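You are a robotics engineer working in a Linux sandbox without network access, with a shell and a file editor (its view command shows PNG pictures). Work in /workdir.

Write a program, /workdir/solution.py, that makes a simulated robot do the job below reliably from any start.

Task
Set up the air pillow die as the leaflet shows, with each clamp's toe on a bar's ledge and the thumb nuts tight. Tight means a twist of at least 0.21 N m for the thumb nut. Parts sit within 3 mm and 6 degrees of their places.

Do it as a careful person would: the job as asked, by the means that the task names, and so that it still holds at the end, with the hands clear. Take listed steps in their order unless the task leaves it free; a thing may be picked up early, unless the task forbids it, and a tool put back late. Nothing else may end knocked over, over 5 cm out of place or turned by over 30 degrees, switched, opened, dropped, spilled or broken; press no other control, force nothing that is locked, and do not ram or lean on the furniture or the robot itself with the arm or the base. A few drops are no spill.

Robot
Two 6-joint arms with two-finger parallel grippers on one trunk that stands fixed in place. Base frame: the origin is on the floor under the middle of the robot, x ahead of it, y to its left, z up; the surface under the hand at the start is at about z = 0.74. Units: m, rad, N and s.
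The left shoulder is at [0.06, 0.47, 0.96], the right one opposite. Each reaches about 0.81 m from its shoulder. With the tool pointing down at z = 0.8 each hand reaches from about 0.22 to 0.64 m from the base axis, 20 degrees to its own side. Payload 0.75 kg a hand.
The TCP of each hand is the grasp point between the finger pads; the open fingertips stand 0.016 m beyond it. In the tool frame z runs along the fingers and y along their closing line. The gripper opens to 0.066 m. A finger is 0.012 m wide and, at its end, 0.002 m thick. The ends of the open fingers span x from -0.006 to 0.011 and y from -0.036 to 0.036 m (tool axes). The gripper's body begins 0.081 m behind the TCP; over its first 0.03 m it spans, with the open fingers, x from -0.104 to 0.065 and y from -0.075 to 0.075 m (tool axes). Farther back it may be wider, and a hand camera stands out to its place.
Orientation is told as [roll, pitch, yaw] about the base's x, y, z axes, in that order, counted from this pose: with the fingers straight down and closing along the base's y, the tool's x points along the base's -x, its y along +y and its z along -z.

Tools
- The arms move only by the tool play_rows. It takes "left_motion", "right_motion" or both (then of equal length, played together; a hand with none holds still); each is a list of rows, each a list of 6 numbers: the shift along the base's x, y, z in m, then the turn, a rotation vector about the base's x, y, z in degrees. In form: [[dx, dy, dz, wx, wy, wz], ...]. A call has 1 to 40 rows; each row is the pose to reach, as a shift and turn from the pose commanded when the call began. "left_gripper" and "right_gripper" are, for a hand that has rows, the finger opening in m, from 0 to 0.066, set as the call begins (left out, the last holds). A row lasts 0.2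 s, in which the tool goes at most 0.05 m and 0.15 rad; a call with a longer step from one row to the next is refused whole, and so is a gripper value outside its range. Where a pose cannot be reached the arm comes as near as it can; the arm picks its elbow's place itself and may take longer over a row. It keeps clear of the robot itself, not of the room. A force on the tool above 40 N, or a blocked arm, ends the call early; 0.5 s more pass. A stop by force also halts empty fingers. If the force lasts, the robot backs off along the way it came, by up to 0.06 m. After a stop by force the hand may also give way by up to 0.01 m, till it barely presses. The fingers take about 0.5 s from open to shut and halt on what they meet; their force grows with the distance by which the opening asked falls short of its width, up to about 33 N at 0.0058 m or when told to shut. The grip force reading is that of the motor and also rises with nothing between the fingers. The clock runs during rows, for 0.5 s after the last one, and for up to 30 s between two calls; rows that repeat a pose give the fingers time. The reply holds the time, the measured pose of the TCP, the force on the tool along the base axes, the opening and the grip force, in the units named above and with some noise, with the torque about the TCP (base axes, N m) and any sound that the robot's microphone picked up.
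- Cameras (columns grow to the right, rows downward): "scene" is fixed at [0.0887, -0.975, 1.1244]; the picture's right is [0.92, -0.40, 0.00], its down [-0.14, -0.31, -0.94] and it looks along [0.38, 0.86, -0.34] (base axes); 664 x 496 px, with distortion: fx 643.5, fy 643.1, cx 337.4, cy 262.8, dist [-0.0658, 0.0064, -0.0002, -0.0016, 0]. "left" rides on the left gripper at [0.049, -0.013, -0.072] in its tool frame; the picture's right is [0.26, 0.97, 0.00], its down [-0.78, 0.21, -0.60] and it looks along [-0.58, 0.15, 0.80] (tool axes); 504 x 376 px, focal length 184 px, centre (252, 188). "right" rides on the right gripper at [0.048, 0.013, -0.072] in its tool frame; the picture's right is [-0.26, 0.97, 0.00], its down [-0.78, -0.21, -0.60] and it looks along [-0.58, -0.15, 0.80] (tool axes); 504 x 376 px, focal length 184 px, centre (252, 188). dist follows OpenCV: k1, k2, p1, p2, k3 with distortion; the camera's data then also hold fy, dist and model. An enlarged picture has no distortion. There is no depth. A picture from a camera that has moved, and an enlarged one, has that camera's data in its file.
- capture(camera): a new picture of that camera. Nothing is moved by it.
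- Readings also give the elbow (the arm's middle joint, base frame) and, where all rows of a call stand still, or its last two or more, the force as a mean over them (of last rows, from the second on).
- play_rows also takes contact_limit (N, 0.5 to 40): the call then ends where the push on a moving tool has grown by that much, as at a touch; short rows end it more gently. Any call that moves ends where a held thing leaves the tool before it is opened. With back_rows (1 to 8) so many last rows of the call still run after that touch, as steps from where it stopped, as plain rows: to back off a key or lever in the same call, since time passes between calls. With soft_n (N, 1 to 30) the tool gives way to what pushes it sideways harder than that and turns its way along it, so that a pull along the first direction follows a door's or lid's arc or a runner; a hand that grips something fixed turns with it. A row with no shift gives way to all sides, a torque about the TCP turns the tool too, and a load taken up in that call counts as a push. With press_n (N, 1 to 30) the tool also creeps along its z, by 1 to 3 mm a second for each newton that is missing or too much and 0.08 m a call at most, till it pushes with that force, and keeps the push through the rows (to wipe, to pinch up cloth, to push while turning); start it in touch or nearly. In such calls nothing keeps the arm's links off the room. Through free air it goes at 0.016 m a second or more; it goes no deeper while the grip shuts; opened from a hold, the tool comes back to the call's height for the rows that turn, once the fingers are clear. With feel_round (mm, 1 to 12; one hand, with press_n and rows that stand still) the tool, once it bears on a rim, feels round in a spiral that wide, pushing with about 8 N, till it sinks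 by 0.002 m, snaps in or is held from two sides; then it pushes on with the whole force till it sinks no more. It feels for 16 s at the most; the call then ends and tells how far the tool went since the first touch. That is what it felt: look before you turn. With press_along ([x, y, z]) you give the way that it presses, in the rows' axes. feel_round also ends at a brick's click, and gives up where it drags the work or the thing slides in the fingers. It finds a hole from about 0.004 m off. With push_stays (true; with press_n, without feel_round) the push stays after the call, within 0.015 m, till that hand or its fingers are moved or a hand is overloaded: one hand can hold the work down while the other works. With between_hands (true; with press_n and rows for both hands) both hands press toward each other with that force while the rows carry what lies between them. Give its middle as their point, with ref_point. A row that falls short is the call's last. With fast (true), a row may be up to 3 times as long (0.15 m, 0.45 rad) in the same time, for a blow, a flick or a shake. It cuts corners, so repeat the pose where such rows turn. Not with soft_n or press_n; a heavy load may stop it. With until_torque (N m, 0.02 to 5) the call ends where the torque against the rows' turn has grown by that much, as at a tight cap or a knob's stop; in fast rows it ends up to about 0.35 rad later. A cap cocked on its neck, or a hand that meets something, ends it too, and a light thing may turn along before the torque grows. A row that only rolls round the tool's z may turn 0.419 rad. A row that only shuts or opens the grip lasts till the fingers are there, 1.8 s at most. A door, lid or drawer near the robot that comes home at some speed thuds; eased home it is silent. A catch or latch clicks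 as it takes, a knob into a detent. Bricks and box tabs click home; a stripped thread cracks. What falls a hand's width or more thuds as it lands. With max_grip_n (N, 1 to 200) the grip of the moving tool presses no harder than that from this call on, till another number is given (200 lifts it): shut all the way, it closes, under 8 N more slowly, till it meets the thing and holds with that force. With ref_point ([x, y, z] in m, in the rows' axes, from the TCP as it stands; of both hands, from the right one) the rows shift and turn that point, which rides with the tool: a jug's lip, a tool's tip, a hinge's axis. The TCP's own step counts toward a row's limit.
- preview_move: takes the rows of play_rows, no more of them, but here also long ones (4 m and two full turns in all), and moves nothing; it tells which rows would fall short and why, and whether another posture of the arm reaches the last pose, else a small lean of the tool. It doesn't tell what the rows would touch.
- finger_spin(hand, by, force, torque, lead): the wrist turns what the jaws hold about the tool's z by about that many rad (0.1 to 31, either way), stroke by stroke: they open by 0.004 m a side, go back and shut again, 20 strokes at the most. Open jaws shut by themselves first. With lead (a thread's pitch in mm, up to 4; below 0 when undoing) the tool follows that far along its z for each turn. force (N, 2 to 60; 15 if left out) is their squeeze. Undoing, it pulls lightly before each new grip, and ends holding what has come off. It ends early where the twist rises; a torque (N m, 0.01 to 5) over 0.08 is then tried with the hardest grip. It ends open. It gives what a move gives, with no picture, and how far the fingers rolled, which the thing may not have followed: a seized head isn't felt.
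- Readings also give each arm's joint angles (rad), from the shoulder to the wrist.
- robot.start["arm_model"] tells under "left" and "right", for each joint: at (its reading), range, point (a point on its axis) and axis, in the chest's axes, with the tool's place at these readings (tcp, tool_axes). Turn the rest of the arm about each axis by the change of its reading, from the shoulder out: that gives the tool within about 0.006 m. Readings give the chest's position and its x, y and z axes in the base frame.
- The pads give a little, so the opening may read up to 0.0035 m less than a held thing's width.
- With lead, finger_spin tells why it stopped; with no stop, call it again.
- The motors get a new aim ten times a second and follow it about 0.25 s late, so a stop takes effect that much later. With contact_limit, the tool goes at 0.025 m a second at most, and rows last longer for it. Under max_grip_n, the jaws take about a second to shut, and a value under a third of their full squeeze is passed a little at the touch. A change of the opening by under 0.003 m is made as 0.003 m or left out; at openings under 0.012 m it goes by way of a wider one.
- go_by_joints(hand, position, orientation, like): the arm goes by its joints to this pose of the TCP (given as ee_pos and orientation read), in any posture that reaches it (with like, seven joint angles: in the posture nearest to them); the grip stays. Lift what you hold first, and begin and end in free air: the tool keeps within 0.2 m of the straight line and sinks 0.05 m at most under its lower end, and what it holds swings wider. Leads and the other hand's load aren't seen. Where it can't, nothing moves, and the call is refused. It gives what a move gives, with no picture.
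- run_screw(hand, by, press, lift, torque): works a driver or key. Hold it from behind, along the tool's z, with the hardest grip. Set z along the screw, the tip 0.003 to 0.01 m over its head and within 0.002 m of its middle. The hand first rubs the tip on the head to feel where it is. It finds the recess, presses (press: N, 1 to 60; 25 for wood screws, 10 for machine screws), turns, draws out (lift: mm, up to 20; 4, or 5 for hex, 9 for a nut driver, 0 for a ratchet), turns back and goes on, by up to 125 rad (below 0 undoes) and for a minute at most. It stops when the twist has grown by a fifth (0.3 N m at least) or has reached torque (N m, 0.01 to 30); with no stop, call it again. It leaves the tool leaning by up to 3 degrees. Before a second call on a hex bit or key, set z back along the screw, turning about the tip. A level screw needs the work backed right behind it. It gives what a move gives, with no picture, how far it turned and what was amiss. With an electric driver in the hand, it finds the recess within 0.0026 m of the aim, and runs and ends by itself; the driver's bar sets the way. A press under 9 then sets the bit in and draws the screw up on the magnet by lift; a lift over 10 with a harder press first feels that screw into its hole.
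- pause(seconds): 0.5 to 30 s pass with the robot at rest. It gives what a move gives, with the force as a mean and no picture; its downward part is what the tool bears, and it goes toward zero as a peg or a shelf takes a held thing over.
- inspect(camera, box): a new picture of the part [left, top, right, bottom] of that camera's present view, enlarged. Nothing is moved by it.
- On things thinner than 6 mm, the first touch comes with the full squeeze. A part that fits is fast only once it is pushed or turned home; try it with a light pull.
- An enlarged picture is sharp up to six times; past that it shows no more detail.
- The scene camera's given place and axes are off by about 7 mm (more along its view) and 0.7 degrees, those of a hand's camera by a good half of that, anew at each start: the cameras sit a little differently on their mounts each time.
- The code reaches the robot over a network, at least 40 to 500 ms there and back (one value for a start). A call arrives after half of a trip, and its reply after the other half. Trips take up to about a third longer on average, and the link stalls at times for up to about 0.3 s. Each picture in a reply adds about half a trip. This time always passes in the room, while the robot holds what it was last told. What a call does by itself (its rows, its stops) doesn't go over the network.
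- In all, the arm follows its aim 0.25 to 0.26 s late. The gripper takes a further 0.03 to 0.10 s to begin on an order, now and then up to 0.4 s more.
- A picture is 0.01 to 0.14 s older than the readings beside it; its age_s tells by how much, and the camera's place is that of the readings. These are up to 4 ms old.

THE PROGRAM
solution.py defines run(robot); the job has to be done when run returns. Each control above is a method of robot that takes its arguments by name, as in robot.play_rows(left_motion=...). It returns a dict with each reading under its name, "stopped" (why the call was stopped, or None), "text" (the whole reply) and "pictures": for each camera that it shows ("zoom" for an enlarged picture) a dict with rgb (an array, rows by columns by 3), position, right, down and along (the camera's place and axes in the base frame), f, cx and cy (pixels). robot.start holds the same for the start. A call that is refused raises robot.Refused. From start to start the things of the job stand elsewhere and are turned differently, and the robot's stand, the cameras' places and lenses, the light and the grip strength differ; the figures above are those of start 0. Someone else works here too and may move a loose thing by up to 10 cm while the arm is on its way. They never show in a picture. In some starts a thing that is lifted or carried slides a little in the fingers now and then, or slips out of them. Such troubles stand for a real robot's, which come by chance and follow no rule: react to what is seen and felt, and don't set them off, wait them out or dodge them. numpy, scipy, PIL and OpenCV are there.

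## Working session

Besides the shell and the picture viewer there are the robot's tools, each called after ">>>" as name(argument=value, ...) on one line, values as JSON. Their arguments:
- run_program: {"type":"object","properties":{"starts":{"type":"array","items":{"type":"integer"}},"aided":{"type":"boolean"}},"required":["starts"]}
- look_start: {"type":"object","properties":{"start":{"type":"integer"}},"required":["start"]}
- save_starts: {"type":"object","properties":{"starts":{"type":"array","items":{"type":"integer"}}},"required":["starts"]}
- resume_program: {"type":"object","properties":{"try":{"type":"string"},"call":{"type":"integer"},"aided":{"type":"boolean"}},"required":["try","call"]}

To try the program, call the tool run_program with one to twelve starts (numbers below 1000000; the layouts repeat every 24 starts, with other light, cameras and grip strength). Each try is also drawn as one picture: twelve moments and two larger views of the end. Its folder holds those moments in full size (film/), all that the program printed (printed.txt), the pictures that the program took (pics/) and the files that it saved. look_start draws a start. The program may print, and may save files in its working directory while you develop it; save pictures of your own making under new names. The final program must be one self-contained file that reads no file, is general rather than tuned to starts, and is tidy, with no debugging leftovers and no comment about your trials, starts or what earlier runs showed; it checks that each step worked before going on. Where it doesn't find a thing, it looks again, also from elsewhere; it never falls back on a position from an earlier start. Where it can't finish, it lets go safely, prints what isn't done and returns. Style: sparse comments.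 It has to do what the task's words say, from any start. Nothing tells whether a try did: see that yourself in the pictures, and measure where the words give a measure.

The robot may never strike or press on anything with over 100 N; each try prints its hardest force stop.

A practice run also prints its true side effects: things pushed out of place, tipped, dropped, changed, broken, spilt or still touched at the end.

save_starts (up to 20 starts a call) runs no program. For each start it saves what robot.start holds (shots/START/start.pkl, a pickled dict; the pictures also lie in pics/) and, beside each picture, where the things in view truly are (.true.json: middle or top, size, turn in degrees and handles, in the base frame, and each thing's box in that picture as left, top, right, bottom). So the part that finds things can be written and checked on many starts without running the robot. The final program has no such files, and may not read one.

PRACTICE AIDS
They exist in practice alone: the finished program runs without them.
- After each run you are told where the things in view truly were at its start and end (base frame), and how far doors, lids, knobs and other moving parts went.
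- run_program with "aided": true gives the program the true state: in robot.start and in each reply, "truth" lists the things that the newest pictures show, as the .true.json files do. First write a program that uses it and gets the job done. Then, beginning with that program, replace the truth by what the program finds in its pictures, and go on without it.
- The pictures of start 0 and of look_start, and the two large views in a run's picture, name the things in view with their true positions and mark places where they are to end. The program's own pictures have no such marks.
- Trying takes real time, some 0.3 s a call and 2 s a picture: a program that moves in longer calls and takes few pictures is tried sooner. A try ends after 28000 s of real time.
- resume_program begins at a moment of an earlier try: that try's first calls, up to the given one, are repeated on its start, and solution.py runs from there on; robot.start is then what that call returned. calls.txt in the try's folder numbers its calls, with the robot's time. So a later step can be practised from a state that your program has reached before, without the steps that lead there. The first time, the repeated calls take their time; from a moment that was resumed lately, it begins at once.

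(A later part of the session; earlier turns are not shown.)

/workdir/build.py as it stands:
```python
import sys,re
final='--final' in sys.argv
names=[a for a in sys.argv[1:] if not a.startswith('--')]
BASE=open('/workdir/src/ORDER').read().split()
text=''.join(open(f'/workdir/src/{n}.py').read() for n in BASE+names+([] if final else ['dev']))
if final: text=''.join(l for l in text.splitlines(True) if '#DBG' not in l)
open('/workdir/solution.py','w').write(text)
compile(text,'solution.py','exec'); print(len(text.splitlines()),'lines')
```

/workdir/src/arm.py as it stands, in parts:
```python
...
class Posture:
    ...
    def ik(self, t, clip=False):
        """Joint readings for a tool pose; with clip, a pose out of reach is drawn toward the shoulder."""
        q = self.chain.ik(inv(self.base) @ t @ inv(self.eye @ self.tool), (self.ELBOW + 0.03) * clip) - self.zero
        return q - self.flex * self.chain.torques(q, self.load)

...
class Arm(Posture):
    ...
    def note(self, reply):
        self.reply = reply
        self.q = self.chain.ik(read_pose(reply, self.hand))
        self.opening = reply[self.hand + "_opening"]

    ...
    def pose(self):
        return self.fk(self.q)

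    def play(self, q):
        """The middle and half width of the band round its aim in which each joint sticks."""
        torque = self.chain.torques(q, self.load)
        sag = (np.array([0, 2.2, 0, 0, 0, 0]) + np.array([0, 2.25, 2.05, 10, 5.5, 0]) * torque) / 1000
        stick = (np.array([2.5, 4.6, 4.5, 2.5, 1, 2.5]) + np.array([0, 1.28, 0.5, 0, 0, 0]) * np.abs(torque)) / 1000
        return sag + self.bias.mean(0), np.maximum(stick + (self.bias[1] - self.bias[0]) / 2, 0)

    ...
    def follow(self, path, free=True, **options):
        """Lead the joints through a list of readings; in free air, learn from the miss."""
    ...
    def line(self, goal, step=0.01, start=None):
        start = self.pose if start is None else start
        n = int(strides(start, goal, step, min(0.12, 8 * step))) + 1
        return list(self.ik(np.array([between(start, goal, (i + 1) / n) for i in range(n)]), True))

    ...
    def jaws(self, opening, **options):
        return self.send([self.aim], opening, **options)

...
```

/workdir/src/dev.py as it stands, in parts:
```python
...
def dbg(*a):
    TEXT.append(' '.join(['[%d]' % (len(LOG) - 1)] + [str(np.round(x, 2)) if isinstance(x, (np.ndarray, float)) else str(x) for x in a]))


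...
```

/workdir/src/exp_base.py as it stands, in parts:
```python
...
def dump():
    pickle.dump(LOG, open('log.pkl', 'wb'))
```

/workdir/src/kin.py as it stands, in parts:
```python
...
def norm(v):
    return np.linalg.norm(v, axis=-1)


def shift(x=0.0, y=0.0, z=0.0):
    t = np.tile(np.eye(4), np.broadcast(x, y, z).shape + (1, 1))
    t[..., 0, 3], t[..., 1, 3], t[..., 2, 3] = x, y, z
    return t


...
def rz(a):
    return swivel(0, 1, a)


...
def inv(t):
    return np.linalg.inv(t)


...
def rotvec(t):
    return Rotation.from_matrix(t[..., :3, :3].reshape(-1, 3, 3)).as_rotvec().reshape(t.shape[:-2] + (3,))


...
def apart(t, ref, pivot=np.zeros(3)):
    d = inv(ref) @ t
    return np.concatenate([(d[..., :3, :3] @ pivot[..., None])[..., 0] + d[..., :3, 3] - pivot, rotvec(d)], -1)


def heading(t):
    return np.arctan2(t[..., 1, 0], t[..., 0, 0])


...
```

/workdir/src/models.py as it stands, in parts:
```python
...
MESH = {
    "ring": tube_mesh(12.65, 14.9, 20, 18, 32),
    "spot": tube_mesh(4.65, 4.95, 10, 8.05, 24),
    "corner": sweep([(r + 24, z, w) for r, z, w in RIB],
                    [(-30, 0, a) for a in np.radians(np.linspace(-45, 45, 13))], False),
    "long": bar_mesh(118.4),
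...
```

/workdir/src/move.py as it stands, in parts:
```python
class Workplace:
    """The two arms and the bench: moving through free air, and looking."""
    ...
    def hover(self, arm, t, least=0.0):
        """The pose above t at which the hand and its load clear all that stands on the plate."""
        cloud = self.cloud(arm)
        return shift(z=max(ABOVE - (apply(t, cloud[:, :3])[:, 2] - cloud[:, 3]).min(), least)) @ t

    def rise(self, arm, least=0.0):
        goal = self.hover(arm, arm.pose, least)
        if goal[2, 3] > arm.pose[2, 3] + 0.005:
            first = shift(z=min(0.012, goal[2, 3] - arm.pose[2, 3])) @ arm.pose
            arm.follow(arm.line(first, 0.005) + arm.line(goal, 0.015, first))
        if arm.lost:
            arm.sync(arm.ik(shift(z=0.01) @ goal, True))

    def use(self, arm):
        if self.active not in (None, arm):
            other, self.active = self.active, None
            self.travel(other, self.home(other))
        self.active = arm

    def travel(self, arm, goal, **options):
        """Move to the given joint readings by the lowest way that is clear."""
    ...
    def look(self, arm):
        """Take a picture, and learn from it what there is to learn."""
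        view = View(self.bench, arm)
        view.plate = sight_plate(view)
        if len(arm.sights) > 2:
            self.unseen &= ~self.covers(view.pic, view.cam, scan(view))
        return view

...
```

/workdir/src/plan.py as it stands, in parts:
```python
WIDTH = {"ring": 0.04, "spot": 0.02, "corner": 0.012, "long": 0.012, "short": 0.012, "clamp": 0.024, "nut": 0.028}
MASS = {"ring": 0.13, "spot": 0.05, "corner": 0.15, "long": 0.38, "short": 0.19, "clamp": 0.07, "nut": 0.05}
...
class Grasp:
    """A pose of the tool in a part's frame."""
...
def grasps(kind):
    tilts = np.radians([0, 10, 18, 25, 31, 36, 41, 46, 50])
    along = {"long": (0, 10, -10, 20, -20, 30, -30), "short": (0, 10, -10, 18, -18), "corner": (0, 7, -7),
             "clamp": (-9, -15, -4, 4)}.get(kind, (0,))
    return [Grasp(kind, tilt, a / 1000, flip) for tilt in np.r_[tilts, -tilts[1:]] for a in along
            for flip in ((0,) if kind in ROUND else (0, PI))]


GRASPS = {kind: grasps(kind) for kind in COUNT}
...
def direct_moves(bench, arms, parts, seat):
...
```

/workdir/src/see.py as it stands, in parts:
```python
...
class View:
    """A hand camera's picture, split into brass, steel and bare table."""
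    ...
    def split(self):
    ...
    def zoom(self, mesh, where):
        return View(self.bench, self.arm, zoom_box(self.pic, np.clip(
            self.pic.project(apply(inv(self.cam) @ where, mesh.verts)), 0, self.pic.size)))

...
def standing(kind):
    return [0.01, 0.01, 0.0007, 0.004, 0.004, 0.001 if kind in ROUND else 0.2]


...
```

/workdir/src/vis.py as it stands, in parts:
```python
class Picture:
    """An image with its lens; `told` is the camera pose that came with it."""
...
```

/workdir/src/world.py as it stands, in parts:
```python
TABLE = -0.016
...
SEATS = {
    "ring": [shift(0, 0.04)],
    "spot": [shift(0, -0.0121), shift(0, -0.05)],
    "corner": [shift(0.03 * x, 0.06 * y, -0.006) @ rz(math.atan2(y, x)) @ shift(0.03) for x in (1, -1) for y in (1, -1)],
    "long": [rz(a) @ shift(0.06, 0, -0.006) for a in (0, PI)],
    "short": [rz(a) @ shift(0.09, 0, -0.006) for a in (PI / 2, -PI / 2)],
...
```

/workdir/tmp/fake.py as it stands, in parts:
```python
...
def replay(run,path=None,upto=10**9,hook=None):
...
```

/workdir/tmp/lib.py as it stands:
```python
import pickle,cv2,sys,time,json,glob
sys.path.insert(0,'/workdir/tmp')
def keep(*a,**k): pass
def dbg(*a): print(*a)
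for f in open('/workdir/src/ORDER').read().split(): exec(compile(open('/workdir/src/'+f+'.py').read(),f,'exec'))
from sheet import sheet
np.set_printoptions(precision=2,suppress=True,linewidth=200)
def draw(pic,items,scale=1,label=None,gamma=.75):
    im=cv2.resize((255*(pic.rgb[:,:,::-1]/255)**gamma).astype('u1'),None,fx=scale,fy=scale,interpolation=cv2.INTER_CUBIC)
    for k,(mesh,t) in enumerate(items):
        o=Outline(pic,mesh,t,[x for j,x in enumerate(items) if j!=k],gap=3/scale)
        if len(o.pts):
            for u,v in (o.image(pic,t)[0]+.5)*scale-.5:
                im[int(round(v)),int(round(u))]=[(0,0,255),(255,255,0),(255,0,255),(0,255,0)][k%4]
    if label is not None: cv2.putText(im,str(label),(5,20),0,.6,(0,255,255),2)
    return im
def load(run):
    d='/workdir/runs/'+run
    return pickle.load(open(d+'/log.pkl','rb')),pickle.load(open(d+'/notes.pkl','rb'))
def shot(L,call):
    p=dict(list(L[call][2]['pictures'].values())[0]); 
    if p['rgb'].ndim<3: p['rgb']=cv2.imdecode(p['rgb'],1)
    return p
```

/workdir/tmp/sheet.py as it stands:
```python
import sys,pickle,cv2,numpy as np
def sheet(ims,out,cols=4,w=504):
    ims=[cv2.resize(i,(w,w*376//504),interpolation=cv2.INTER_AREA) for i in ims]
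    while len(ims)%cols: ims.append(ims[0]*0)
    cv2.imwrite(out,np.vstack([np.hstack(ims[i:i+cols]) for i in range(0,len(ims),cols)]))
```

```bash
cd /workdir; sed -n '/found/,$p' runs/014_start1/dbg.txt | cut -c1-130; grep -c identify runs/014_start*/dbg.txt; grep found runs/014_start7/dbg.txt
```

```text
[78] found True 135.4
[78] MOVE ring left 0.96 31.0 0.0 [ -55.17 -233.18   -4.6 ] [ 0. 40.  0.]
[82]   seen 0.75 305 [-0.01  1.18  0.58  2.28 -5.92 -0.03]
[83]   settle 0 [ 0.39  0.71 -0.8   2.51 -2.82  0.11]
[85]   settle 1 [-0.54 -0.71 -0.52 -2.81  0.94 -1.67]
[86]   closed 39.3 32.4 [ 0.05  0.12 -0.7  -1.44 -1.78 -1.14]
[87]   inhand 0 0.71 263 [ 0.02  0.1   0.42 -0.67 -0.54  2.82] 39.3
[89]   inhand 1 0.72 259 [ 0.12  0.18  0.37  1.15 -0.44  2.84] 39.3
[92]   inhand 2 0.73 261 [ 0.1   0.16  0.36  0.42 -1.33  2.87] 39.3
[99]   settle 5 [ 0.79  0.41  0.42 -1.07 -0.3   4.52]
[100]   down [ 0.62 -1.13 -0.47 -1.35 -1.71 -2.85] [ 4.6 -2.7 -0.2]
[101]   open [ 1.43 -1.15 -0.4  -1.17 -6.01  1.74]
[105]   placed 0.72 302 [ 0.81  0.89 -0.47  1.87 -4.85 -0.02] 179.7
[105] MOVE spot left 0.21 0.0 0.0 [-174.23 -159.81   -3.69] [  0.  -12.1   0. ]
[108]   seen 0.6 195 [-0.16 -0.07 -0.35 -0.3  -0.09 -0.03]
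[109]   settle 0 [-0.71  1.32  0.08  3.06  0.82 -0.47]
[110]   settle 0 [-0.13 -0.5  -0.8   1.93  1.45 -0.98]
[111]   closed 18.8 33.0 [-0.    0.    0.1  -0.    0.   -0.01]
[112]   inhand 0 0.72 175 [ 0.17  0.07 -0.32 -6.25  1.85  1.  ] 18.8
[114]   inhand 1 0.77 172 [ 0.27  0.02 -0.39 -8.1  -1.01  1.  ] 18.8
[117]   inhand 2 0.76 173 [ 0.22  0.05 -0.23 -5.57 -2.29  0.99] 18.8
[119]   settle 1 [-0.11  0.05  0.17 -0.8  -1.77  0.5 ]
[120]   down [ 0.54 -0.52  1.51 -4.46 -0.38  1.88] [-1.   1.5 -0.4]
[121]   more [ 0.85 -0.19 -0.61 -3.12 -2.03  2.14] [-3.6  4.2  2.6]
[122]   open [ 0.66 -0.59 -0.6  -4.47 -1.81  3.19]
[126]   placed 0.77 209 [ 0.32  0.22 -1.16  2.01 -1.37  0.02] 213.1
[126] MOVE spot right 0.39 18.0 0.0 [  84.93 -381.15   -3.63] [  0. -50.   0.]
[130]   seen 0.8 224 [ 0.26 -0.19  0.28 -3.32 -3.28  0.02]
[131]   settle 0 [ 0.66 -0.04  0.2   0.34 -0.82  1.58]
[132]   settle 0 [-0.12 -0.77  0.47 -1.83 -0.26  0.2 ]
[133]   closed 18.5 32.6 [ 0.03  0.5   0.22  3.84 -1.32 -0.06]
[134]   inhand 0 0.82 163 [ 1.11 -0.22 -0.65 -4.47 -4.87 -0.13] 18.5
[136]   inhand 1 0.87 162 [ 1.19 -0.22 -0.71 -4.   -5.42 -0.13] 18.5
[139]   inhand 2 0.86 160 [ 1.21 -0.22 -0.75 -3.36 -5.09 -0.13] 18.5
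[142]   settle 2 [-0.27 -0.21 -1.55 -0.34 -1.18 -1.75]
[143]   down [ 0.39 -0.23 -0.55  2.27 -0.66 -1.83] [-4.6 -6.  -1.6]
[144]   open [ 0.07 -0.71 -0.53  0.61  2.45 -1.08]
[147] gone long [-173.52   41.34   -0.04] 0.19
[148]   placed 0.78 218 [-0.04 -0.19 -0.86 -3.18 -1.84 -0.01] 246.8
[148] MOVE corner left 0.02 0.0 0.0 [ 94.33 422.36  -0.21] [51.21 81.21 -6.  ]
[152]   seen 0.73 305 [ 0.31 -0.26  0.65  1.27 -0.54 -0.97]
[153]   settle 0 [-1.05 -0.71  0.35 -5.88  5.   -0.76]
[154]   settle 0 [-0.74  0.45 -0.81  1.52  2.23  0.48]
[155]   closed 12.5 33.1 [ 0.1  -0.4   0.1  -0.02  0.04 -0.02]
[156]   inhand 0 0.65 196 [ 0.57 -0.72  1.32  0.14  0.37 -9.1 ] 12.5
[158]   inhand 1 0.71 193 [  0.48  -0.78   1.37  -1.91   2.47 -11.65] 12.5
[161]   inhand 2 0.76 194 [  0.44  -0.83   1.42  -3.69   3.65 -10.15] 12.5
[166]   settle 4 [-0.29  0.07 -0.35 -1.21 -0.58 -1.26]
[167]   down [-0.03  0.03  0.34  0.71  0.52 -0.42] [-3.3  2.1  0.1]
[168]   open [ 0.17 -0.07  0.44  0.68  0.53 -0.46]
[172]   placed 0.59 303 [ 0.05 -0.11  0.5  -2.42 -1.83  1.71] 284.1
[172] NO MOVE corner [ 0.05 -0.08 -0.01]
[172] MOVE corner left 0.13 0.0 0.0 [115.   309.07  -0.75] [-51.21  81.21  -6.  ]
[175]   seen 0.69 332 [ 1.14  1.53  1.3   3.02 -3.94 -5.5 ]
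[177]   settle 1 [ 1.43 -0.25  1.26 -2.7  -3.62  3.3 ]
[179]   settle 1 [ 0.63 -0.05 -0.76 -0.19 -2.28  2.41]
[180]   closed 12.2 33.1 [-0.1  -0.1   0.1   0.    0.01  0.  ]
[181]   inhand 0 0.64 210 [  0.35   0.12   1.01  -1.45   3.68 -24.9 ] 12.2
[183]   inhand 1 0.65 210 [  0.34   0.21   0.93  -0.7    3.2  -23.03] 12.2
[186]   inhand 2 0.73 233 [  0.33   0.16   0.91  -2.72   4.01 -22.13] 12.2
[188]   settle 1 [-0.05  0.52 -0.46 -1.31  0.41  3.43]
[189]   down [ 0.96 -0.66  4.53 -3.73 -5.52  4.03] [-4.8  5.1  7.2]
[190]   more [ 0.27 -0.64 -0.14 -6.18 -3.11  3.59] [-3.2  2.7  3.5]
[191]   open [ 0.27 -0.74 -0.13 -6.18 -3.1   3.58]
[195]   placed 0.73 324 [-0.26 -0.62  0.72 -1.18  0.02 -9.04] 317.3
[195] MOVE corner left 0.2 10.0 0.0 [191.74 143.46  -0.25] [-51.21 -81.21  -6.  ]
[198]   seen 0.58 329 [0.83 0.37 0.47 0.99 0.78 0.68]
[199]   settle 0 [ 0.01  1.32 -0.54  0.75  1.27  5.09]
[200]   settle 0 [-0.65  0.34 -0.39 -1.18  3.88  2.4 ]
[201]   closed 12.2 32.6 [ 0.2  -0.1   0.2  -0.03  0.01 -0.09]
[202]   inhand 0 0.6 222 [ 0.3   0.5   0.38  2.87  6.69 39.31] 12.2
[204]   inhand 1 0.73 224 [ 0.28  0.56  0.4   4.32  6.61 38.25] 12.2
[207]   inhand 2 0.76 222 [ 0.29  0.6   0.29  1.66  5.82 38.43] 12.2
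[209]   settle 1 [-0.42 -0.38 -0.46  2.56 -2.91 -2.21]
[210]   down [-0.04 -0.18 -0.19 -1.48  1.88  3.68] [-3.7  6.7 -1.3]
[211]   open [ 0.75 -0.76  1.   -1.8  -0.83  2.92]
[215]   placed 0.56 328 [ 0.09  0.06  0.18 -0.07  2.29  2.09] 348.2
[215] MOVE long left 0.18 0.0 0.0 [-55.36 427.12  -0.4 ] [60.  0. -6.]
[218]   seen 0.76 332 [-0.59  0.59  0.62  0.55 -1.91 -0.83]
[219]   settle 0 [-0.79 -0.63  0.48 -1.92  2.06 -0.55]
[221]   settle 1 [ 0.16  0.79  0.08  0.07 -2.94  4.38]
[222]   closed 11.6 32.8 [-0.   -0.1   0.   -0.    0.01  0.  ]
[223]   inhand 0 0.74 230 [ 0.03  0.78  0.66 14.34 -8.5  -1.63] 11.6
[225]   inhand 1 0.77 230 [-0.04  0.86 -0.41  1.83  2.51 -4.12] 11.6
[228]   inhand 2 0.72 233 [-0.08  0.84  0.34  7.95  1.45 -0.56] 11.6
[231]   settle 2 [ 0.08  0.02 -1.39 -0.31  0.52 -0.56]
[232]   down [ 0.14  0.55  0.49 -0.08 -1.77 -0.43] [-6.9  6.7 -3.7]
[233]   open [ 0.84 -0.23  1.48 -1.16 -4.61  0.4 ]
[237]   placed 0.58 335 [  0.72   0.93   2.35  22.63 -23.27   5.61] 384.0
[237] NO MOVE long [-0.06  0.   -0.01]
[237] MOVE short left 0.14 0.0 0.0 [-106.28  207.71    0.2 ] [ 0. 90. -6.]
[240]   seen 0.64 321 [ 0.45 -0.33 -0.01 -3.27 -0.58 -1.93]
[243]   settle 2 [ 0.38  0.06  0.57 -0.65 -2.85  2.  ]
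[244]   settle 0 [-0.55  0.34  0.89 -0.4   4.84 -0.22]
[245]   closed 11.6 33.7 [ 0.95 -0.82 -0.09 -2.93 -5.13  2.05]
[246]   inhand 0 0.59 220 [ 0.21  0.36 -0.56 -4.88 -8.08 -0.45] 11.6
[248]   inhand 1 0.66 221 [ 0.14  0.34 -0.65 -4.82 -5.42 -1.24] 11.6
[251]   inhand 2 0.65 222 [ 0.05  0.34 -0.73 -4.22 -1.41 -1.01] 11.6
[256]   settle 4 [ 0.44 -0.16  0.56 -1.92  0.82  1.67]
[257]   down [ 0.71 -0.39 -0.04 -5.2  -5.7   2.27] [ 3.7 -2.4 -1. ]
[258]   open [-0.37  0.53  0.24  0.92  1.25  2.87]
[262]   placed 0.7 307 [-0.29 -0.44 -0.09 -2.62 -4.85  3.67] 420.9
[262] MOVE short left 0.4 0.0 0.0 [-78.01 307.88  -1.38] [  0. -90.  -6.]
[265]   seen 0.75 359 [ 0.5   1.5   1.76  4.23 -6.78 -3.64]
[266]   settle 0 [-1.06  0.43 -0.81 -1.87  2.85  5.19]
[267]   settle 0 [ 1.24 -0.33  0.5  -3.04 -5.82  0.08]
[268]   closed 11.6 33.3 [-0.42  0.17 -0.01  0.93  1.96 -2.05]
[269]   inhand 0 0.65 233 [ 0.06 -0.88 -0.06 -0.85 -2.78  1.38] 11.6
[271]   inhand 1 0.69 232 [-0.03 -0.75 -0.19  1.79 -1.01  0.95] 11.6
[274]   inhand 2 0.69 233 [ 0.33 -0.86  1.31  9.58 -0.41 -3.05] 11.6
[276]   settle 1 [-0.11  0.44 -1.3   1.94  0.46  1.68]
[277]   down [-0.26 -0.86  1.5  -0.01 -1.61  0.49] [-6.5  9.6 -1.4]
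[278]   more [ 0.56 -0.93  1.29 -3.32 -5.83 -4.08] [ 1.4 -1.9  3.3]
[279]   open [ 1.29 -1.82  1.2  -7.16 -8.51  0.97]
[283]   placed 0.52 351 [  1.45   0.25   0.5    0.31 -20.3   -1.93] 451.8
[283] MOVE clamp left 0.66 0.0 -15.0 [-160.78  -59.15  -11.59] [102.   0.   0.]
[286] identify None None None 1.15
[287]   seen 0.51 236 [-0.07 -0.3  -0.12 -4.46  0.54 -0.15]
[290]   settle 2 [ 0.35  0.11 -1.63  1.87  1.26 -3.05]
[292]   settle 1 [ 0.62 -0.76  0.49 -4.13 -0.63 -2.2 ]
[293]   closed 23.1 33.2 [ 0.4   0.13 -0.02 -0.02 -2.89  9.14]
[294]   inhand 0 0.59 190 [-1.13 -0.07 -1.44 -0.49 12.82  1.67] 23.1
[296]   inhand 1 0.56 189 [-1.09 -0.02 -1.19 -2.09  8.74 -0.22] 23.1
[298] plate? 0.58 297 [ 0.03 -0.29 -0.23  0.35  0.44 -1.45]
[299]   inhand 2 0.6 189 [ -1.1   -0.22  -1.45 -24.33  17.26   1.52] 23.1
[306]   settle 5 [-0.08  0.79 -0.91  0.57  1.52  1.23]
[307]   down [-0.31 -0.78  2.6  -0.95 -2.44  5.39] [ 2.3 -2.8  0. ]
[308]   more [ 0.41 -1.28  0.71 -1.98 -2.43  5.33] [-1.   0.8  1.4]
[309]   open [ 0.61 -1.48  0.71 -2.07 -2.52  3.24]
[312] plate? 0.62 323 [-0.44 -0.37  0.03  0.06 -0.58 -0.45]
[313]   placed 0.64 242 [ 0.06 -1.2   0.28 -7.52  5.23 11.82] 497.8
[313] NO MOVE clamp [0.   0.13 0.  ]
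[313] NO MOVE clamp [-0.1  0.   0. ]
[313] MOVE clamp right 0.23 0.0 -9.0 [ -80.14 -406.69  -10.85] [  -0. -132.    0.]
[317]   seen 0.53 194 [ 0.99 -0.14 -0.58 -1.1   4.17 -6.3 ]
[318]   settle 0 [-0.2   0.13  0.27 -0.48  1.48  0.78]
[319]   settle 0 [ 0.26  0.02 -0.64  0.86  0.58  0.37]
[320]   closed 23.4 32.5 [ 0.41  0.19 -0.    0.7  -1.23  0.  ]
[321]   inhand 0 0.59 169 [ -0.23  -0.11   0.5  -17.84  13.33   9.94] 23.4
[323]   inhand 1 0.67 172 [-0.26  0.01  0.66  0.72  5.57  0.86] 23.4
[325] plate? 0.58 221 [-0.06 -0.44 -0.38  3.83 -0.66  0.67]
[326]   inhand 2 0.75 171 [ -0.21  -0.11   0.76 -10.4    6.62   2.21] 23.4
[333]   settle 5 [ 0.28  0.06  0.94 -0.41  1.62 -2.41]
[334]   down [ 0.61  0.84  3.81  3.45 -3.61 -1.58] [1.1 1.2 1.6]
[335]   more [ 0.61  0.83  3.6   1.5  -5.64  0.45] [-7.  -6.7  5.5]
[338]   settle 2 [ 0.17 -0.14  0.64 -1.42  1.6  -2.41]
[339]   down [ 0.01  0.94  3.72  1.61 -2.67  4.48] [ -8.7 -12.1   0. ]
[340]   more [ 0.22  0.75  0.12  3.46 -2.68  0.2 ] [-4.4 -5.2  1.5]
[341]   open [ 0.32  1.05  0.02  4.46 -2.66  0.19]
[345]   placed 0.73 244 [-0.72  0.3   0.51 -1.34  3.7  -1.69] 552.1
runs/014_start1/dbg.txt:30
runs/014_start7/dbg.txt:31
[87] found True 126.8
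```

View /workdir/runs/014_start7/film.png

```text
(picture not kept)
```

```bash
cd /workdir; cat > tmp/t.py <<'E'
exec(open('/workdir/tmp/lib.py').read())
ims=[]
L,N=load('014_start1')
for n in N:
    if n['tag'] in('inhand','placed') and n['call'] in (92,105,161,172,228,237,274,283,299,313,326,345):
        ims.append(draw(Picture(shot(L,n['call'])),[(MESH[n['kind']],n['t'])],1,n['call']))
sheet(ims,'tmp/a.png',cols=4)
E
python tmp/t.py;  sed -n '/found/,$p' runs/014_start7/dbg.txt | grep -E "MOVE|placed|gone|STOP|more" | cut -c1-130
```

```text
[87] MOVE ring right 0.36 10.0 0.0 [-123.59 -230.8    -3.57] [ 0. 40.  0.]
[108]   placed 0.8 352 [ 0.66 -0.14 -0.5  -2.9  -5.48 -0.  ] 163.9
[108] MOVE spot right 0.11 10.0 0.0 [  22.9  -206.15   -4.08] [  0.  -12.1   0. ]
[133]   placed 0.77 229 [ 0.56 -0.09 -0.65  0.77 -0.94  0.02] 192.7
[133] MOVE spot right 1.18 31.0 0.0 [ 283.99 -411.36   -4.02] [  0. -50.   0.]
[157]   placed 0.83 206 [ 0.64  0.46 -0.59 -1.74 -5.4  -0.01] 223.2
[157] MOVE corner left 0.39 18.0 0.0 [156.82 305.7   -0.34] [51.21 81.21 -6.  ]
[177]   more [ 0.37 -0.81  0.6   0.31 -2.7  -4.99] [-6.4  6.9  1. ]
[182]   placed 0.64 292 [ -0.26  -1.7    0.25   0.29  -2.41 -52.31] 254.7
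[182] NO MOVE corner [ 0.05 -0.08 -0.01]
[182] MOVE corner left 0.18 0.0 0.0 [-167.59  213.84   -0.22] [-51.21  81.21  -6.  ]
[205]   placed 0.77 339 [-0.51  0.22  0.73  1.48 -2.53 10.3 ] 281.6
[205] MOVE corner left 1.23 31.0 -7.0 [ 25.68 346.21  -0.49] [-51.21 -81.21  -6.  ]
[225]   more [ 1.14 -1.01  3.29 -8.99 -1.35 12.86] [ 2.9 -4.7  5.5]
[234]   placed 0.69 268 [ 0.01  0.92  0.06 -4.3  -3.51 11.61] 322.0
[234] MOVE long left 4.78 46.0 30.0 [-70.99 304.41   1.08] [60.  0. -6.]
[236] gone short [111.12 229.74  -0.43] 0.08
[260]   placed 0.75 239 [ 0.5  -1.15 -0.71  1.98  2.76  0.95] 362.5
[260] MOVE long left 0.62 18.0 0.0 [-169.63  334.84    0.21] [-60.   0.  -6.]
[289]   placed 0.57 343 [-0.5   0.8   1.17  1.57  0.2   5.46] 394.8
[289] NO MOVE short [ 0.    0.09 -0.01]
[289] NO MOVE short [ 0.   -0.09 -0.01]
[289] MOVE clamp right 1.06 25.0 -9.0 [  -9.76 -265.93  -11.15] [102.   0.   0.]
[311]   placed 0.69 118 [ 0.87  0.59 -0.56 -1.68  7.14  2.39] 424.2
[311] NO MOVE clamp [0.   0.13 0.  ]
[311] MOVE clamp right 0.15 0.0 -9.0 [  84.08 -273.73  -11.99] [-102.    0.    0.]
[334]   placed 0.7 195 [-0.29 -0.16  0.21 -3.83  8.09 -0.9 ] 451.9
[334] MOVE clamp right 0.23 10.0 -9.0 [ 177.63 -341.78  -11.41] [  -0. -132.    0.]
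[360]   placed 0.7 196 [-0.74  0.29  0.18  4.04 13.5  -8.65] 483.9
```

View /workdir/tmp/a.png

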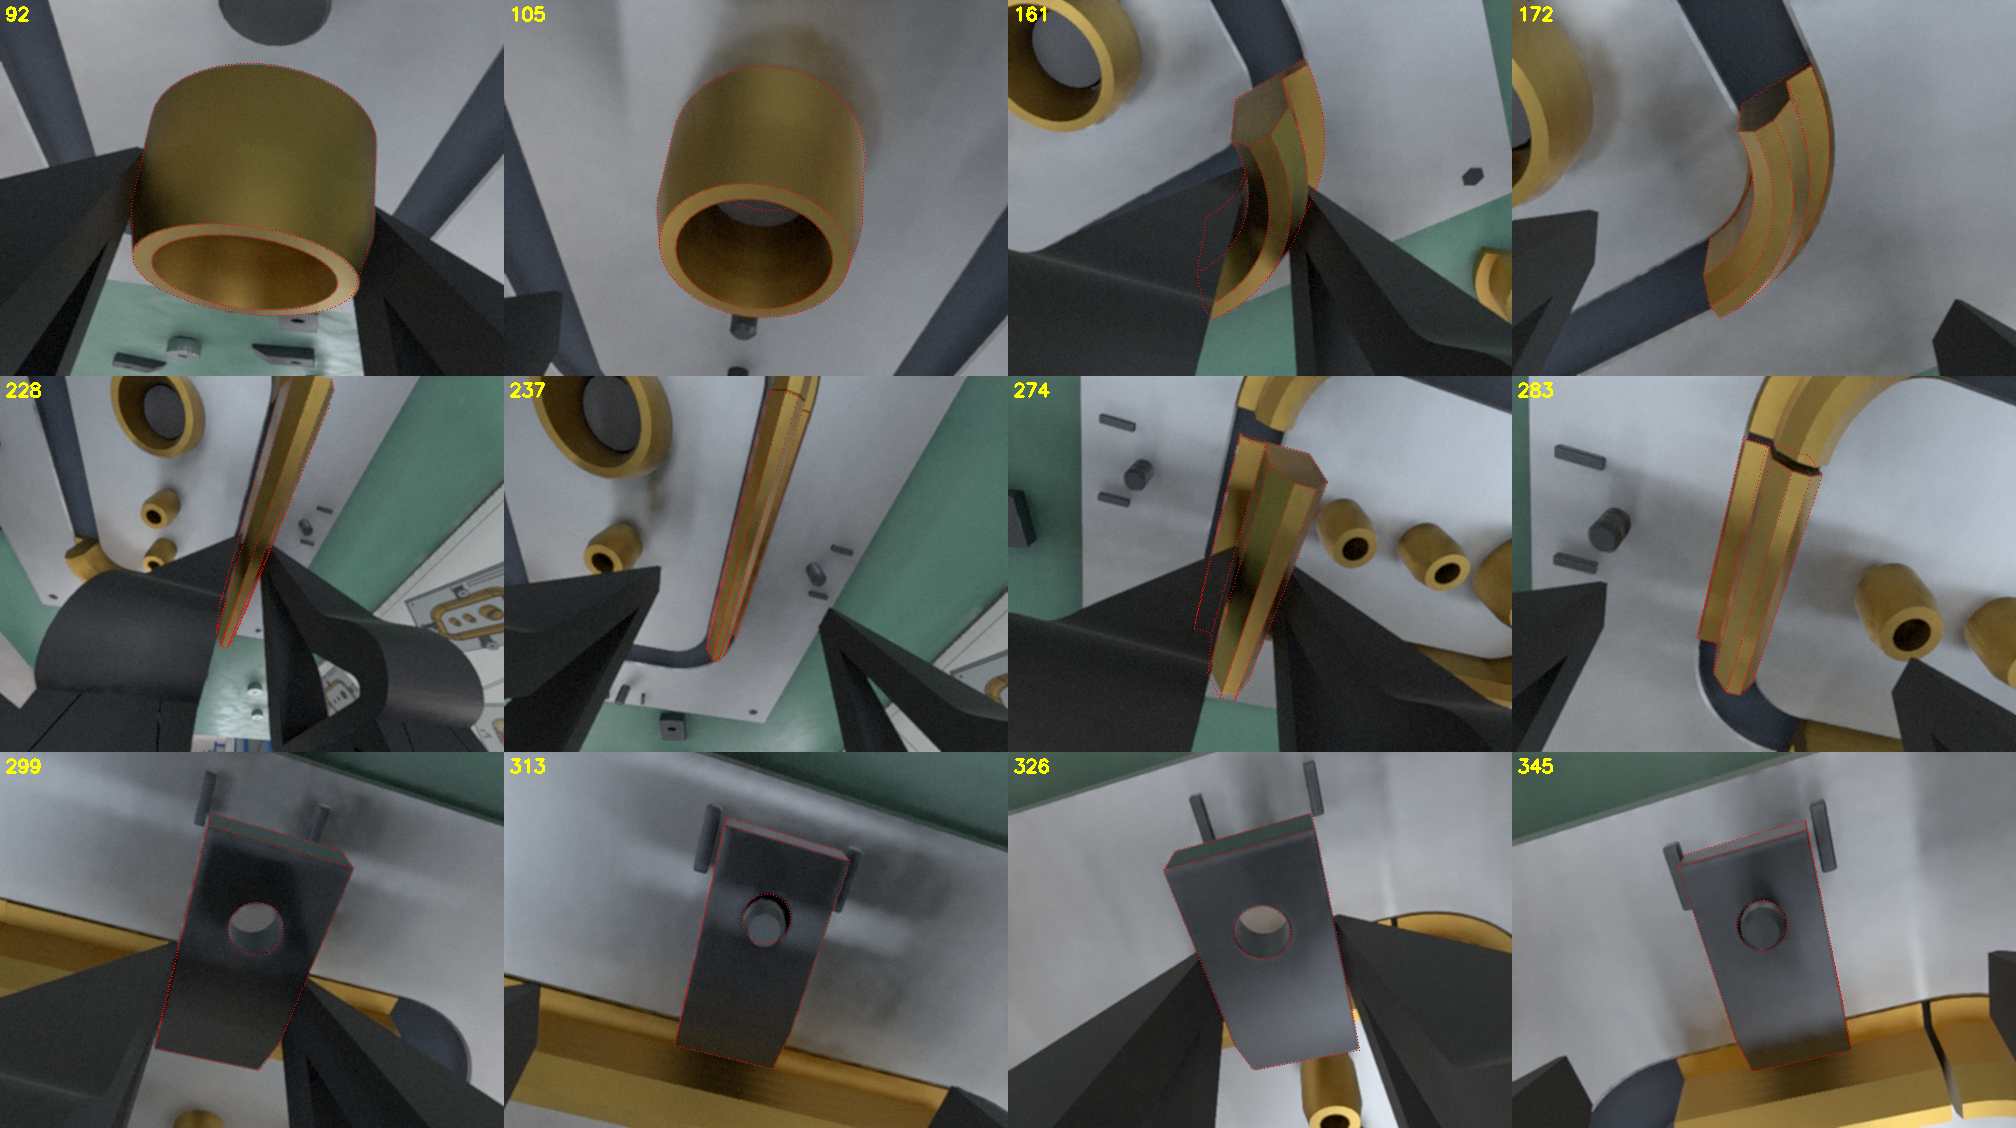

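```bash
cd /workdir; cat > tmp/snap.py <<'E'
"""snap.py RUN CALL -> src/state.py : the program's state just after that call."""
import sys,io,pickle,zlib,base64,contextlib
sys.path.insert(0,'/workdir/tmp')
from fake import *
run,call=sys.argv[1],int(sys.argv[2])
made=[]
def hook(m):
    init=m.Workplace.__init__
    def wrapped(self,*a,**k): made.append(self); init(self,*a,**k)
    m.Workplace.__init__=wrapped
    if hasattr(m,'restore'):
        r0=m.restore
        def r1(robot): made.append(r0(robot)); return made[-1]
        m.restore=r1
with contextlib.redirect_stdout(io.StringIO()): m=replay(run,upto=call,hook=hook)
sys.modules['sol']=m
w=made[0]
for a in w.arms:
    if hasattr(a,'frame'):
        for k in('rgb','tone','maps'): a.frame.__dict__.pop(k,None)
class P(pickle.Pickler):
    def persistent_id(self,o):
        if type(o).__name__=='Logged': return 'robot'
        if type(o).__name__=='Mesh':
            return next(k for k,v in m.MESH.items() if v is o)
b=io.BytesIO(); P(b).dump(w)
open('/workdir/src/state.py','w').write('''

def restore(robot):
    import pickle, zlib, base64, io
    class U(pickle.Unpickler):
        def persistent_load(self, i): return robot if i == 'robot' else MESH[i]
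        def find_class(self, mod, name): return globals()[name] if mod == 'sol' else super().find_class(mod, name)
    w = U(io.BytesIO(zlib.decompress(base64.b85decode(%r)))).load()
    return w
''' % base64.b85encode(zlib.compress(b.getvalue())).decode())
print('state at',call,[(p.kind,p.seat is not None) for p in w.bench.parts], w.active and w.active.hand)
E
python tmp/snap.py 014_start1 344
cat > src/e7.py <<'E'


def miss(arm, goal):
    now = arm.pose
    return np.r_[now[:3, 3] - goal[:3, 3], rotvec(now @ inv(goal))]


def settle(arm, goal, side=0.0007, up=0.002, tries=5):
    for k in range(tries):
        m = miss(arm, goal)
        if norm(m[:2]) < side and abs(m[2]) < up and norm(m[3:]) < 0.012:
            break
        arm.follow(arm.line(goal, 0.004))
    dbg('  settle', k, miss(arm, goal) * 1000)


def pick(w, m):
    arm, part, g, kind, bench = m.arm, m.part, m.grasp, m.part.kind, w.bench
    w.use(arm)
    w.travel(arm, arm.ik(w.hover(arm, m.source @ g.tool, .04), True), opening=.066)
    view = w.look(arm)
    fit = view.zoom(part.mesh, m.source).fit(part, m.source, standing(kind))
    dbg('  seen', fit.score, fit.count, apart(fit.t, m.source) * 1000)
    src = shift(*fit.t[:2, 3], TABLE) @ rz(heading(fit.t))
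    goal = src @ g.tool
    arm.follow(arm.line(shift(z=.008) @ goal, .01), opening=WIDTH[kind] + .014)
    settle(arm, shift(z=.008) @ goal, .001, .003)
    arm.follow(arm.line(goal, .003))
    settle(arm, goal, .001, .001)
    arm.jaws(0)
    dbg('  closed', arm.opening * 1000)
    bench.parts.remove(part); arm.held = part
    arm.grasp = inv(src) @ arm.pose
    arm.load = MASS[kind]; w.rise(arm)
    w.travel(arm, arm.ik(w.hover(arm, m.target @ arm.grasp), True))
    view = w.look(arm)
    where = arm.pose @ inv(arm.grasp)
    fit = view.zoom(part.mesh, where).fit(part, where, [.002, .002, .0004] + [.02, .02, .001], .003)
    arm.grasp = inv(fit.t) @ arm.pose
    dbg('  inhand', fit.score, fit.count, apart(inv(arm.grasp), inv(g.tool)) * 1000, arm.opening * 1000)


def state(tag, arm, seat):
    h = arm.hand
    dbg(tag, apart(arm.pose @ inv(arm.grasp), seat)[:3] * 1000, 'yaw', math.degrees(heading(arm.pose)), 'lag', (arm.q - arm.aim + arm.play(arm.q)[0]) * 1000, 'F', np.array(arm.reply[h + '_force']),
        'T', np.array(arm.reply[h + '_wrist_torque']), 'open', arm.opening * 1000, [l for l in arm.reply['text'].split('\n') if not l.startswith(('left_', 'right', 'chest', 'time'))])


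def see(w, arm, part, seat):
    view = View(w.bench, arm)
    best = max((view.zoom(part.mesh, shift(z=z) @ seat).fit(part, shift(z=z) @ seat, [.0005, .0005, .004, .02, .02, .001], .003) for z in (.003,)), key=lambda f: f.score)
    dbg('  nut', best.score, apart(best.t, seat) * 1000)


def run(robot):
    w = restore(robot); bench = w.bench
    for which, seat in ((1, SEATS['nut'][3]), (0, SEATS['nut'][0])):
        arm = w.arms[which]
        g = Grasp('nut', 0); g.tool = g.tool @ shift(.0033 if which else 0)
        GRASPS['nut'] = [g]
        loose = [p for p in bench.parts if p.kind == 'nut' and p.seat is None]
        moves = direct_moves(bench, [arm], loose, seat)
        if not moves:
            arm = w.arms[1]; GRASPS['nut'] = grasps('nut')
            moves = direct_moves(bench, [arm], loose, seat)
        m = moves[0]; dbg('MOVE', arm.hand, math.degrees(m.grasp.tilt))
        pick(w, m)
        goal = m.target @ arm.grasp
        top = shift(z=.010) @ goal
        arm.follow(arm.line(top, .008)); settle(arm, top, .0005, .002, 8)
        for z in (.005, .002, 0, -.002):
            arm.follow(arm.line(shift(z=z) @ goal, .002), False); state('down %.0f' % (z * 1000), arm, m.target)
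        if which:
            for k in range(3):
                arm.note(robot.finger_spin(hand=arm.hand, by=12, force=15, torque=.3, lead=1.25)); state('spin', arm, m.target)
                see(w, arm, m.part, m.target)
            arm.aim = arm.q - arm.play(arm.q)[0]; arm.lost = True
        else:
            for k in range(6):
                base = shift(z=arm.pose[2, 3] - goal[2, 3] - .002) @ goal
                turn = lambda a: m.target @ rz(a) @ inv(m.target)
                arm.follow(list(arm.ik(turn(np.linspace(0, -1, 9)[1:]) @ base)), False); state('turn', arm, m.target)
                arm.jaws(.036); arm.follow(list(arm.ik(turn(np.linspace(-1, 0, 9)[1:]) @ shift(z=.002) @ base))); see(w, arm, m.part, m.target); arm.jaws(0); state('shut', arm, m.target)
        arm.jaws(.04); m.part.pose = m.part.seat = m.target; arm.held = None; arm.load = 0.0
        w.rise(arm); bench.parts.append(m.part)
E
python build.py state e7
```

```text
state at 344 [('nut', False), ('clamp', False), ('clamp', False), ('nut', False), ('corner', False), ('nut', False), ('nut', False), ('ring', True), ('spot', True), ('spot', True), ('corner', True), ('corner', True), ('corner', True), ('long', True), ('short', True), ('short', True), ('clamp', True), ('clamp', True)] right
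1441 lines
```

>>> resume_program(try="014_start1", call=344)

```text
start 1: the program ran to its end; ended at 687 s after 31 calls; force stops 0; side effects: none; picture: runs/015_start1/film.png
truly, at the start (base frame, m): corner electrode middle [0.672, 0.356, 0.756], turned -139.0 degrees; corner electrode middle [0.534, 0.408, 0.756], turned 151.0 degrees; corner electrode middle [0.515, 0.523, 0.756], turned 56.0 degrees; corner electrode middle [0.612, 0.243, 0.756], turned -129.0 degrees; long bar electrode middle [0.365, 0.527, 0.756], turned 76.0 degrees; toe clamp middle [0.467, -0.201, 0.745], turned -77.0 degrees; short bar electrode middle [0.314, 0.308, 0.756], turned -118.0 degrees; toe clamp middle [0.464, -0.108, 0.745], turned 10.0 degrees; long bar electrode middle [0.247, 0.141, 0.756], turned 50.0 degrees; toe clamp middle [0.34, -0.306, 0.745], turned 74.0 degrees; short bar electrode middle [0.342, 0.407, 0.756], turned 130.0 degrees; toe clamp middle [0.259, 0.041, 0.745], turned -114.0 degrees; valve ring electrode middle [0.365, -0.132, 0.753], turned 55.0 degrees; spot electrode middle [0.246, -0.06, 0.753], turned 157.0 degrees; spot electrode middle [0.506, -0.281, 0.753], turned 47.0 degrees; thumb nut middle [0.628, -0.354, 0.747], turned -10.0 degrees
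truly, at the end (base frame, m): corner electrode middle [0.672, 0.356, 0.756], turned -139.0 degrees; corner electrode middle [0.369, 0.181, 0.766], turned 90.0 degrees; corner electrode middle [0.471, 0.181, 0.766], turned 0.0 degrees; corner electrode middle [0.368, 0.019, 0.766], turned 180.0 degrees; long bar electrode middle [0.483, 0.101, 0.766], turned -90.0 degrees; toe clamp middle [0.467, -0.201, 0.745], turned -77.0 degrees; short bar electrode middle [0.421, 0.193, 0.766], turned 0.0 degrees; toe clamp middle [0.464, -0.108, 0.745], turned 10.0 degrees; long bar electrode middle [0.247, 0.141, 0.756], turned 50.0 degrees; toe clamp middle [0.421, -0.021, 0.761], turned 177.0 degrees; short bar electrode middle [0.421, 0.007, 0.766], turned 179.0 degrees; toe clamp middle [0.512, 0.099, 0.761], turned -89.0 degrees; valve ring electrode middle [0.421, 0.14, 0.769], turned 15.0 degrees; spot electrode middle [0.42, 0.088, 0.769], turned -84.0 degrees; spot electrode middle [0.42, 0.05, 0.769], turned 37.0 degrees; thumb nut middle [0.628, -0.354, 0.747], turned -10.0 degrees
Traceback (most recent call last):
  File "solution.py", line 1433, in run
    _run(Logged(robot))
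    ~~~~^^^^^^^^^^^^^^^
  File "solution.py", line 1362, in run
    m = moves[0]; dbg('MOVE', arm.hand, math.degrees(m.grasp.tilt))
        ~~~~~^^^
IndexError: list index out of range

calls 32 real 77 cpu 1
```

```bash
cd /workdir; cat runs/015_start1/dbg.txt | head -24 | cut -c1-420; cat runs/015_start1/calls.txt | tail -14; cat > tmp/zs.py <<'E'
exec(open('/workdir/tmp/lib.py').read())
L,N=load(sys.argv[1]); cs=[int(c) for c in sys.argv[2:]] or [i for i,c in enumerate(L) if c[0]=='inspect']
ims=[]
for c in cs:
    items=[(MESH[n['kind']],n['t']) for n in N if n['call']==c and n['tag'] in('fit','inhand','placed')][-1:]
    ims.append(draw(Picture(shot(L,c)),items,1,c))
sheet(ims,'tmp/a.png',cols=4 if len(ims)<13 else 6,w=504 if len(ims)<13 else 336)
E
python tmp/zs.py 015_start1
```

```text
[0] MOVE right 0.0
[3]   seen 0.86 182 [-0.18  1.38 -0.11 -0.82 -3.56  0.01]
[5]   settle 1 [-0.69 -0.24  0.05 -1.07  2.37  3.5 ]
[6]   settle 0 [ 0.04 -0.42 -0.77 -4.41  0.9   2.07]
[7]   closed 26.1
[11]   inhand 0.8 151 [-0.45  0.02  0.85  4.92  5.76 -1.92] 26.1
[15]   settle 3 [-0.29  0.28 -0.54  1.04 -2.01  0.65]
[16] down 5 [-0.23  0.27  5.66] yaw -89.97 lag [-0.36 44.91 17.51  0.26  2.37  1.68] F [-3.5 -4.4 -1.3] T [ 0.12 -0.2   0.07] open 26.1 []
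[17] down 2 [-0.19  0.17  5.66] yaw -89.98 lag [-0.6  39.16 18.81  1.3   5.71  0.74] F [0.4 1.  4.2] T [ 0.04 -0.13  0.02] open 26.1 []
[18] down 0 [-0.19  0.17  5.66] yaw -89.98 lag [-0.72 36.03 18.    1.55  9.65  0.74] F [-7.2 -8.1  4.2] T [ 0.13 -0.16  0.03] open 26.1 []
[19] down -2 [-0.15 -0.01  5.56] yaw -89.74 lag [-0.49 36.58 10.29  0.45 19.65 -2.86] F [-1.3 -3.3  8.2] T [ 0.15  0.16 -0.05] open 26.1 []
[20] spin [ 0.78 -0.34  1.6 ] yaw 54.35 lag [  -3.83   30.6    36.12    9.95  -12.64 3758.73] F [4.  7.1 1.2] T [-0.23  0.01  0.07] open 27.4 ['fingers rolled: 3.578', 'strokes: 5', 'stopped: the arm has no room for the strokes']
[22]   nut 0.78 [-0.01  0.15  4.83 -1.97 -1.05 -0.01]
[23] spin [-0.74  0.67 -2.32] yaw 53.83 lag [  -9.43   31.69   47.81   24.48  -22.34 3756.92] F [4.4 7.3 2.6] T [-0.28  0.05  0.01] open 27.1 ['fingers rolled: 0.401', 'strokes: 3', 'stopped: the arm has no room for the strokes']
[25]   nut 0.8 [-0.11 -0.03  4.55 -3.85  1.09 -0.  ]
[26] spin [ 0.21 -0.55 -2.12] yaw 54.21 lag [ -10.8    28.53   53.6    26.76  -34.87 3747.8 ] F [ 2.6  4.  -1.5] T [-0.04 -0.1   0.09] open 28.1 ['fingers rolled: 0.227', 'strokes: 1', 'stopped: the grip shut on nothing']
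[28]   nut 0.79 [-0.64  0.42  4.48 -2.55 -3.04 -0.01]
[31] Traceback (most recent call last):
  File "solution.py", line 1433, in run
    _run(Logged(robot))
    ~~~~^^^^^^^^^^^^^^^
  File "solution.py", line 1362, in run
    m = moves[0]; dbg('MOVE', arm.hand, math.degrees(m.grasp.tilt))
        ~~~~~^^^
362 580.9 s play_rows
363 583.0 s play_rows
364 619.5 s finger_spin
365 619.8 s capture
366 620.3 s inspect
367 656.0 s finger_spin
368 656.3 s capture
369 656.7 s inspect
370 680.9 s finger_spin
371 681.2 s capture
372 681.7 s inspect
373 683.3 s play_rows
374 685.5 s play_rows
375 686.6 s go_by_joints
```

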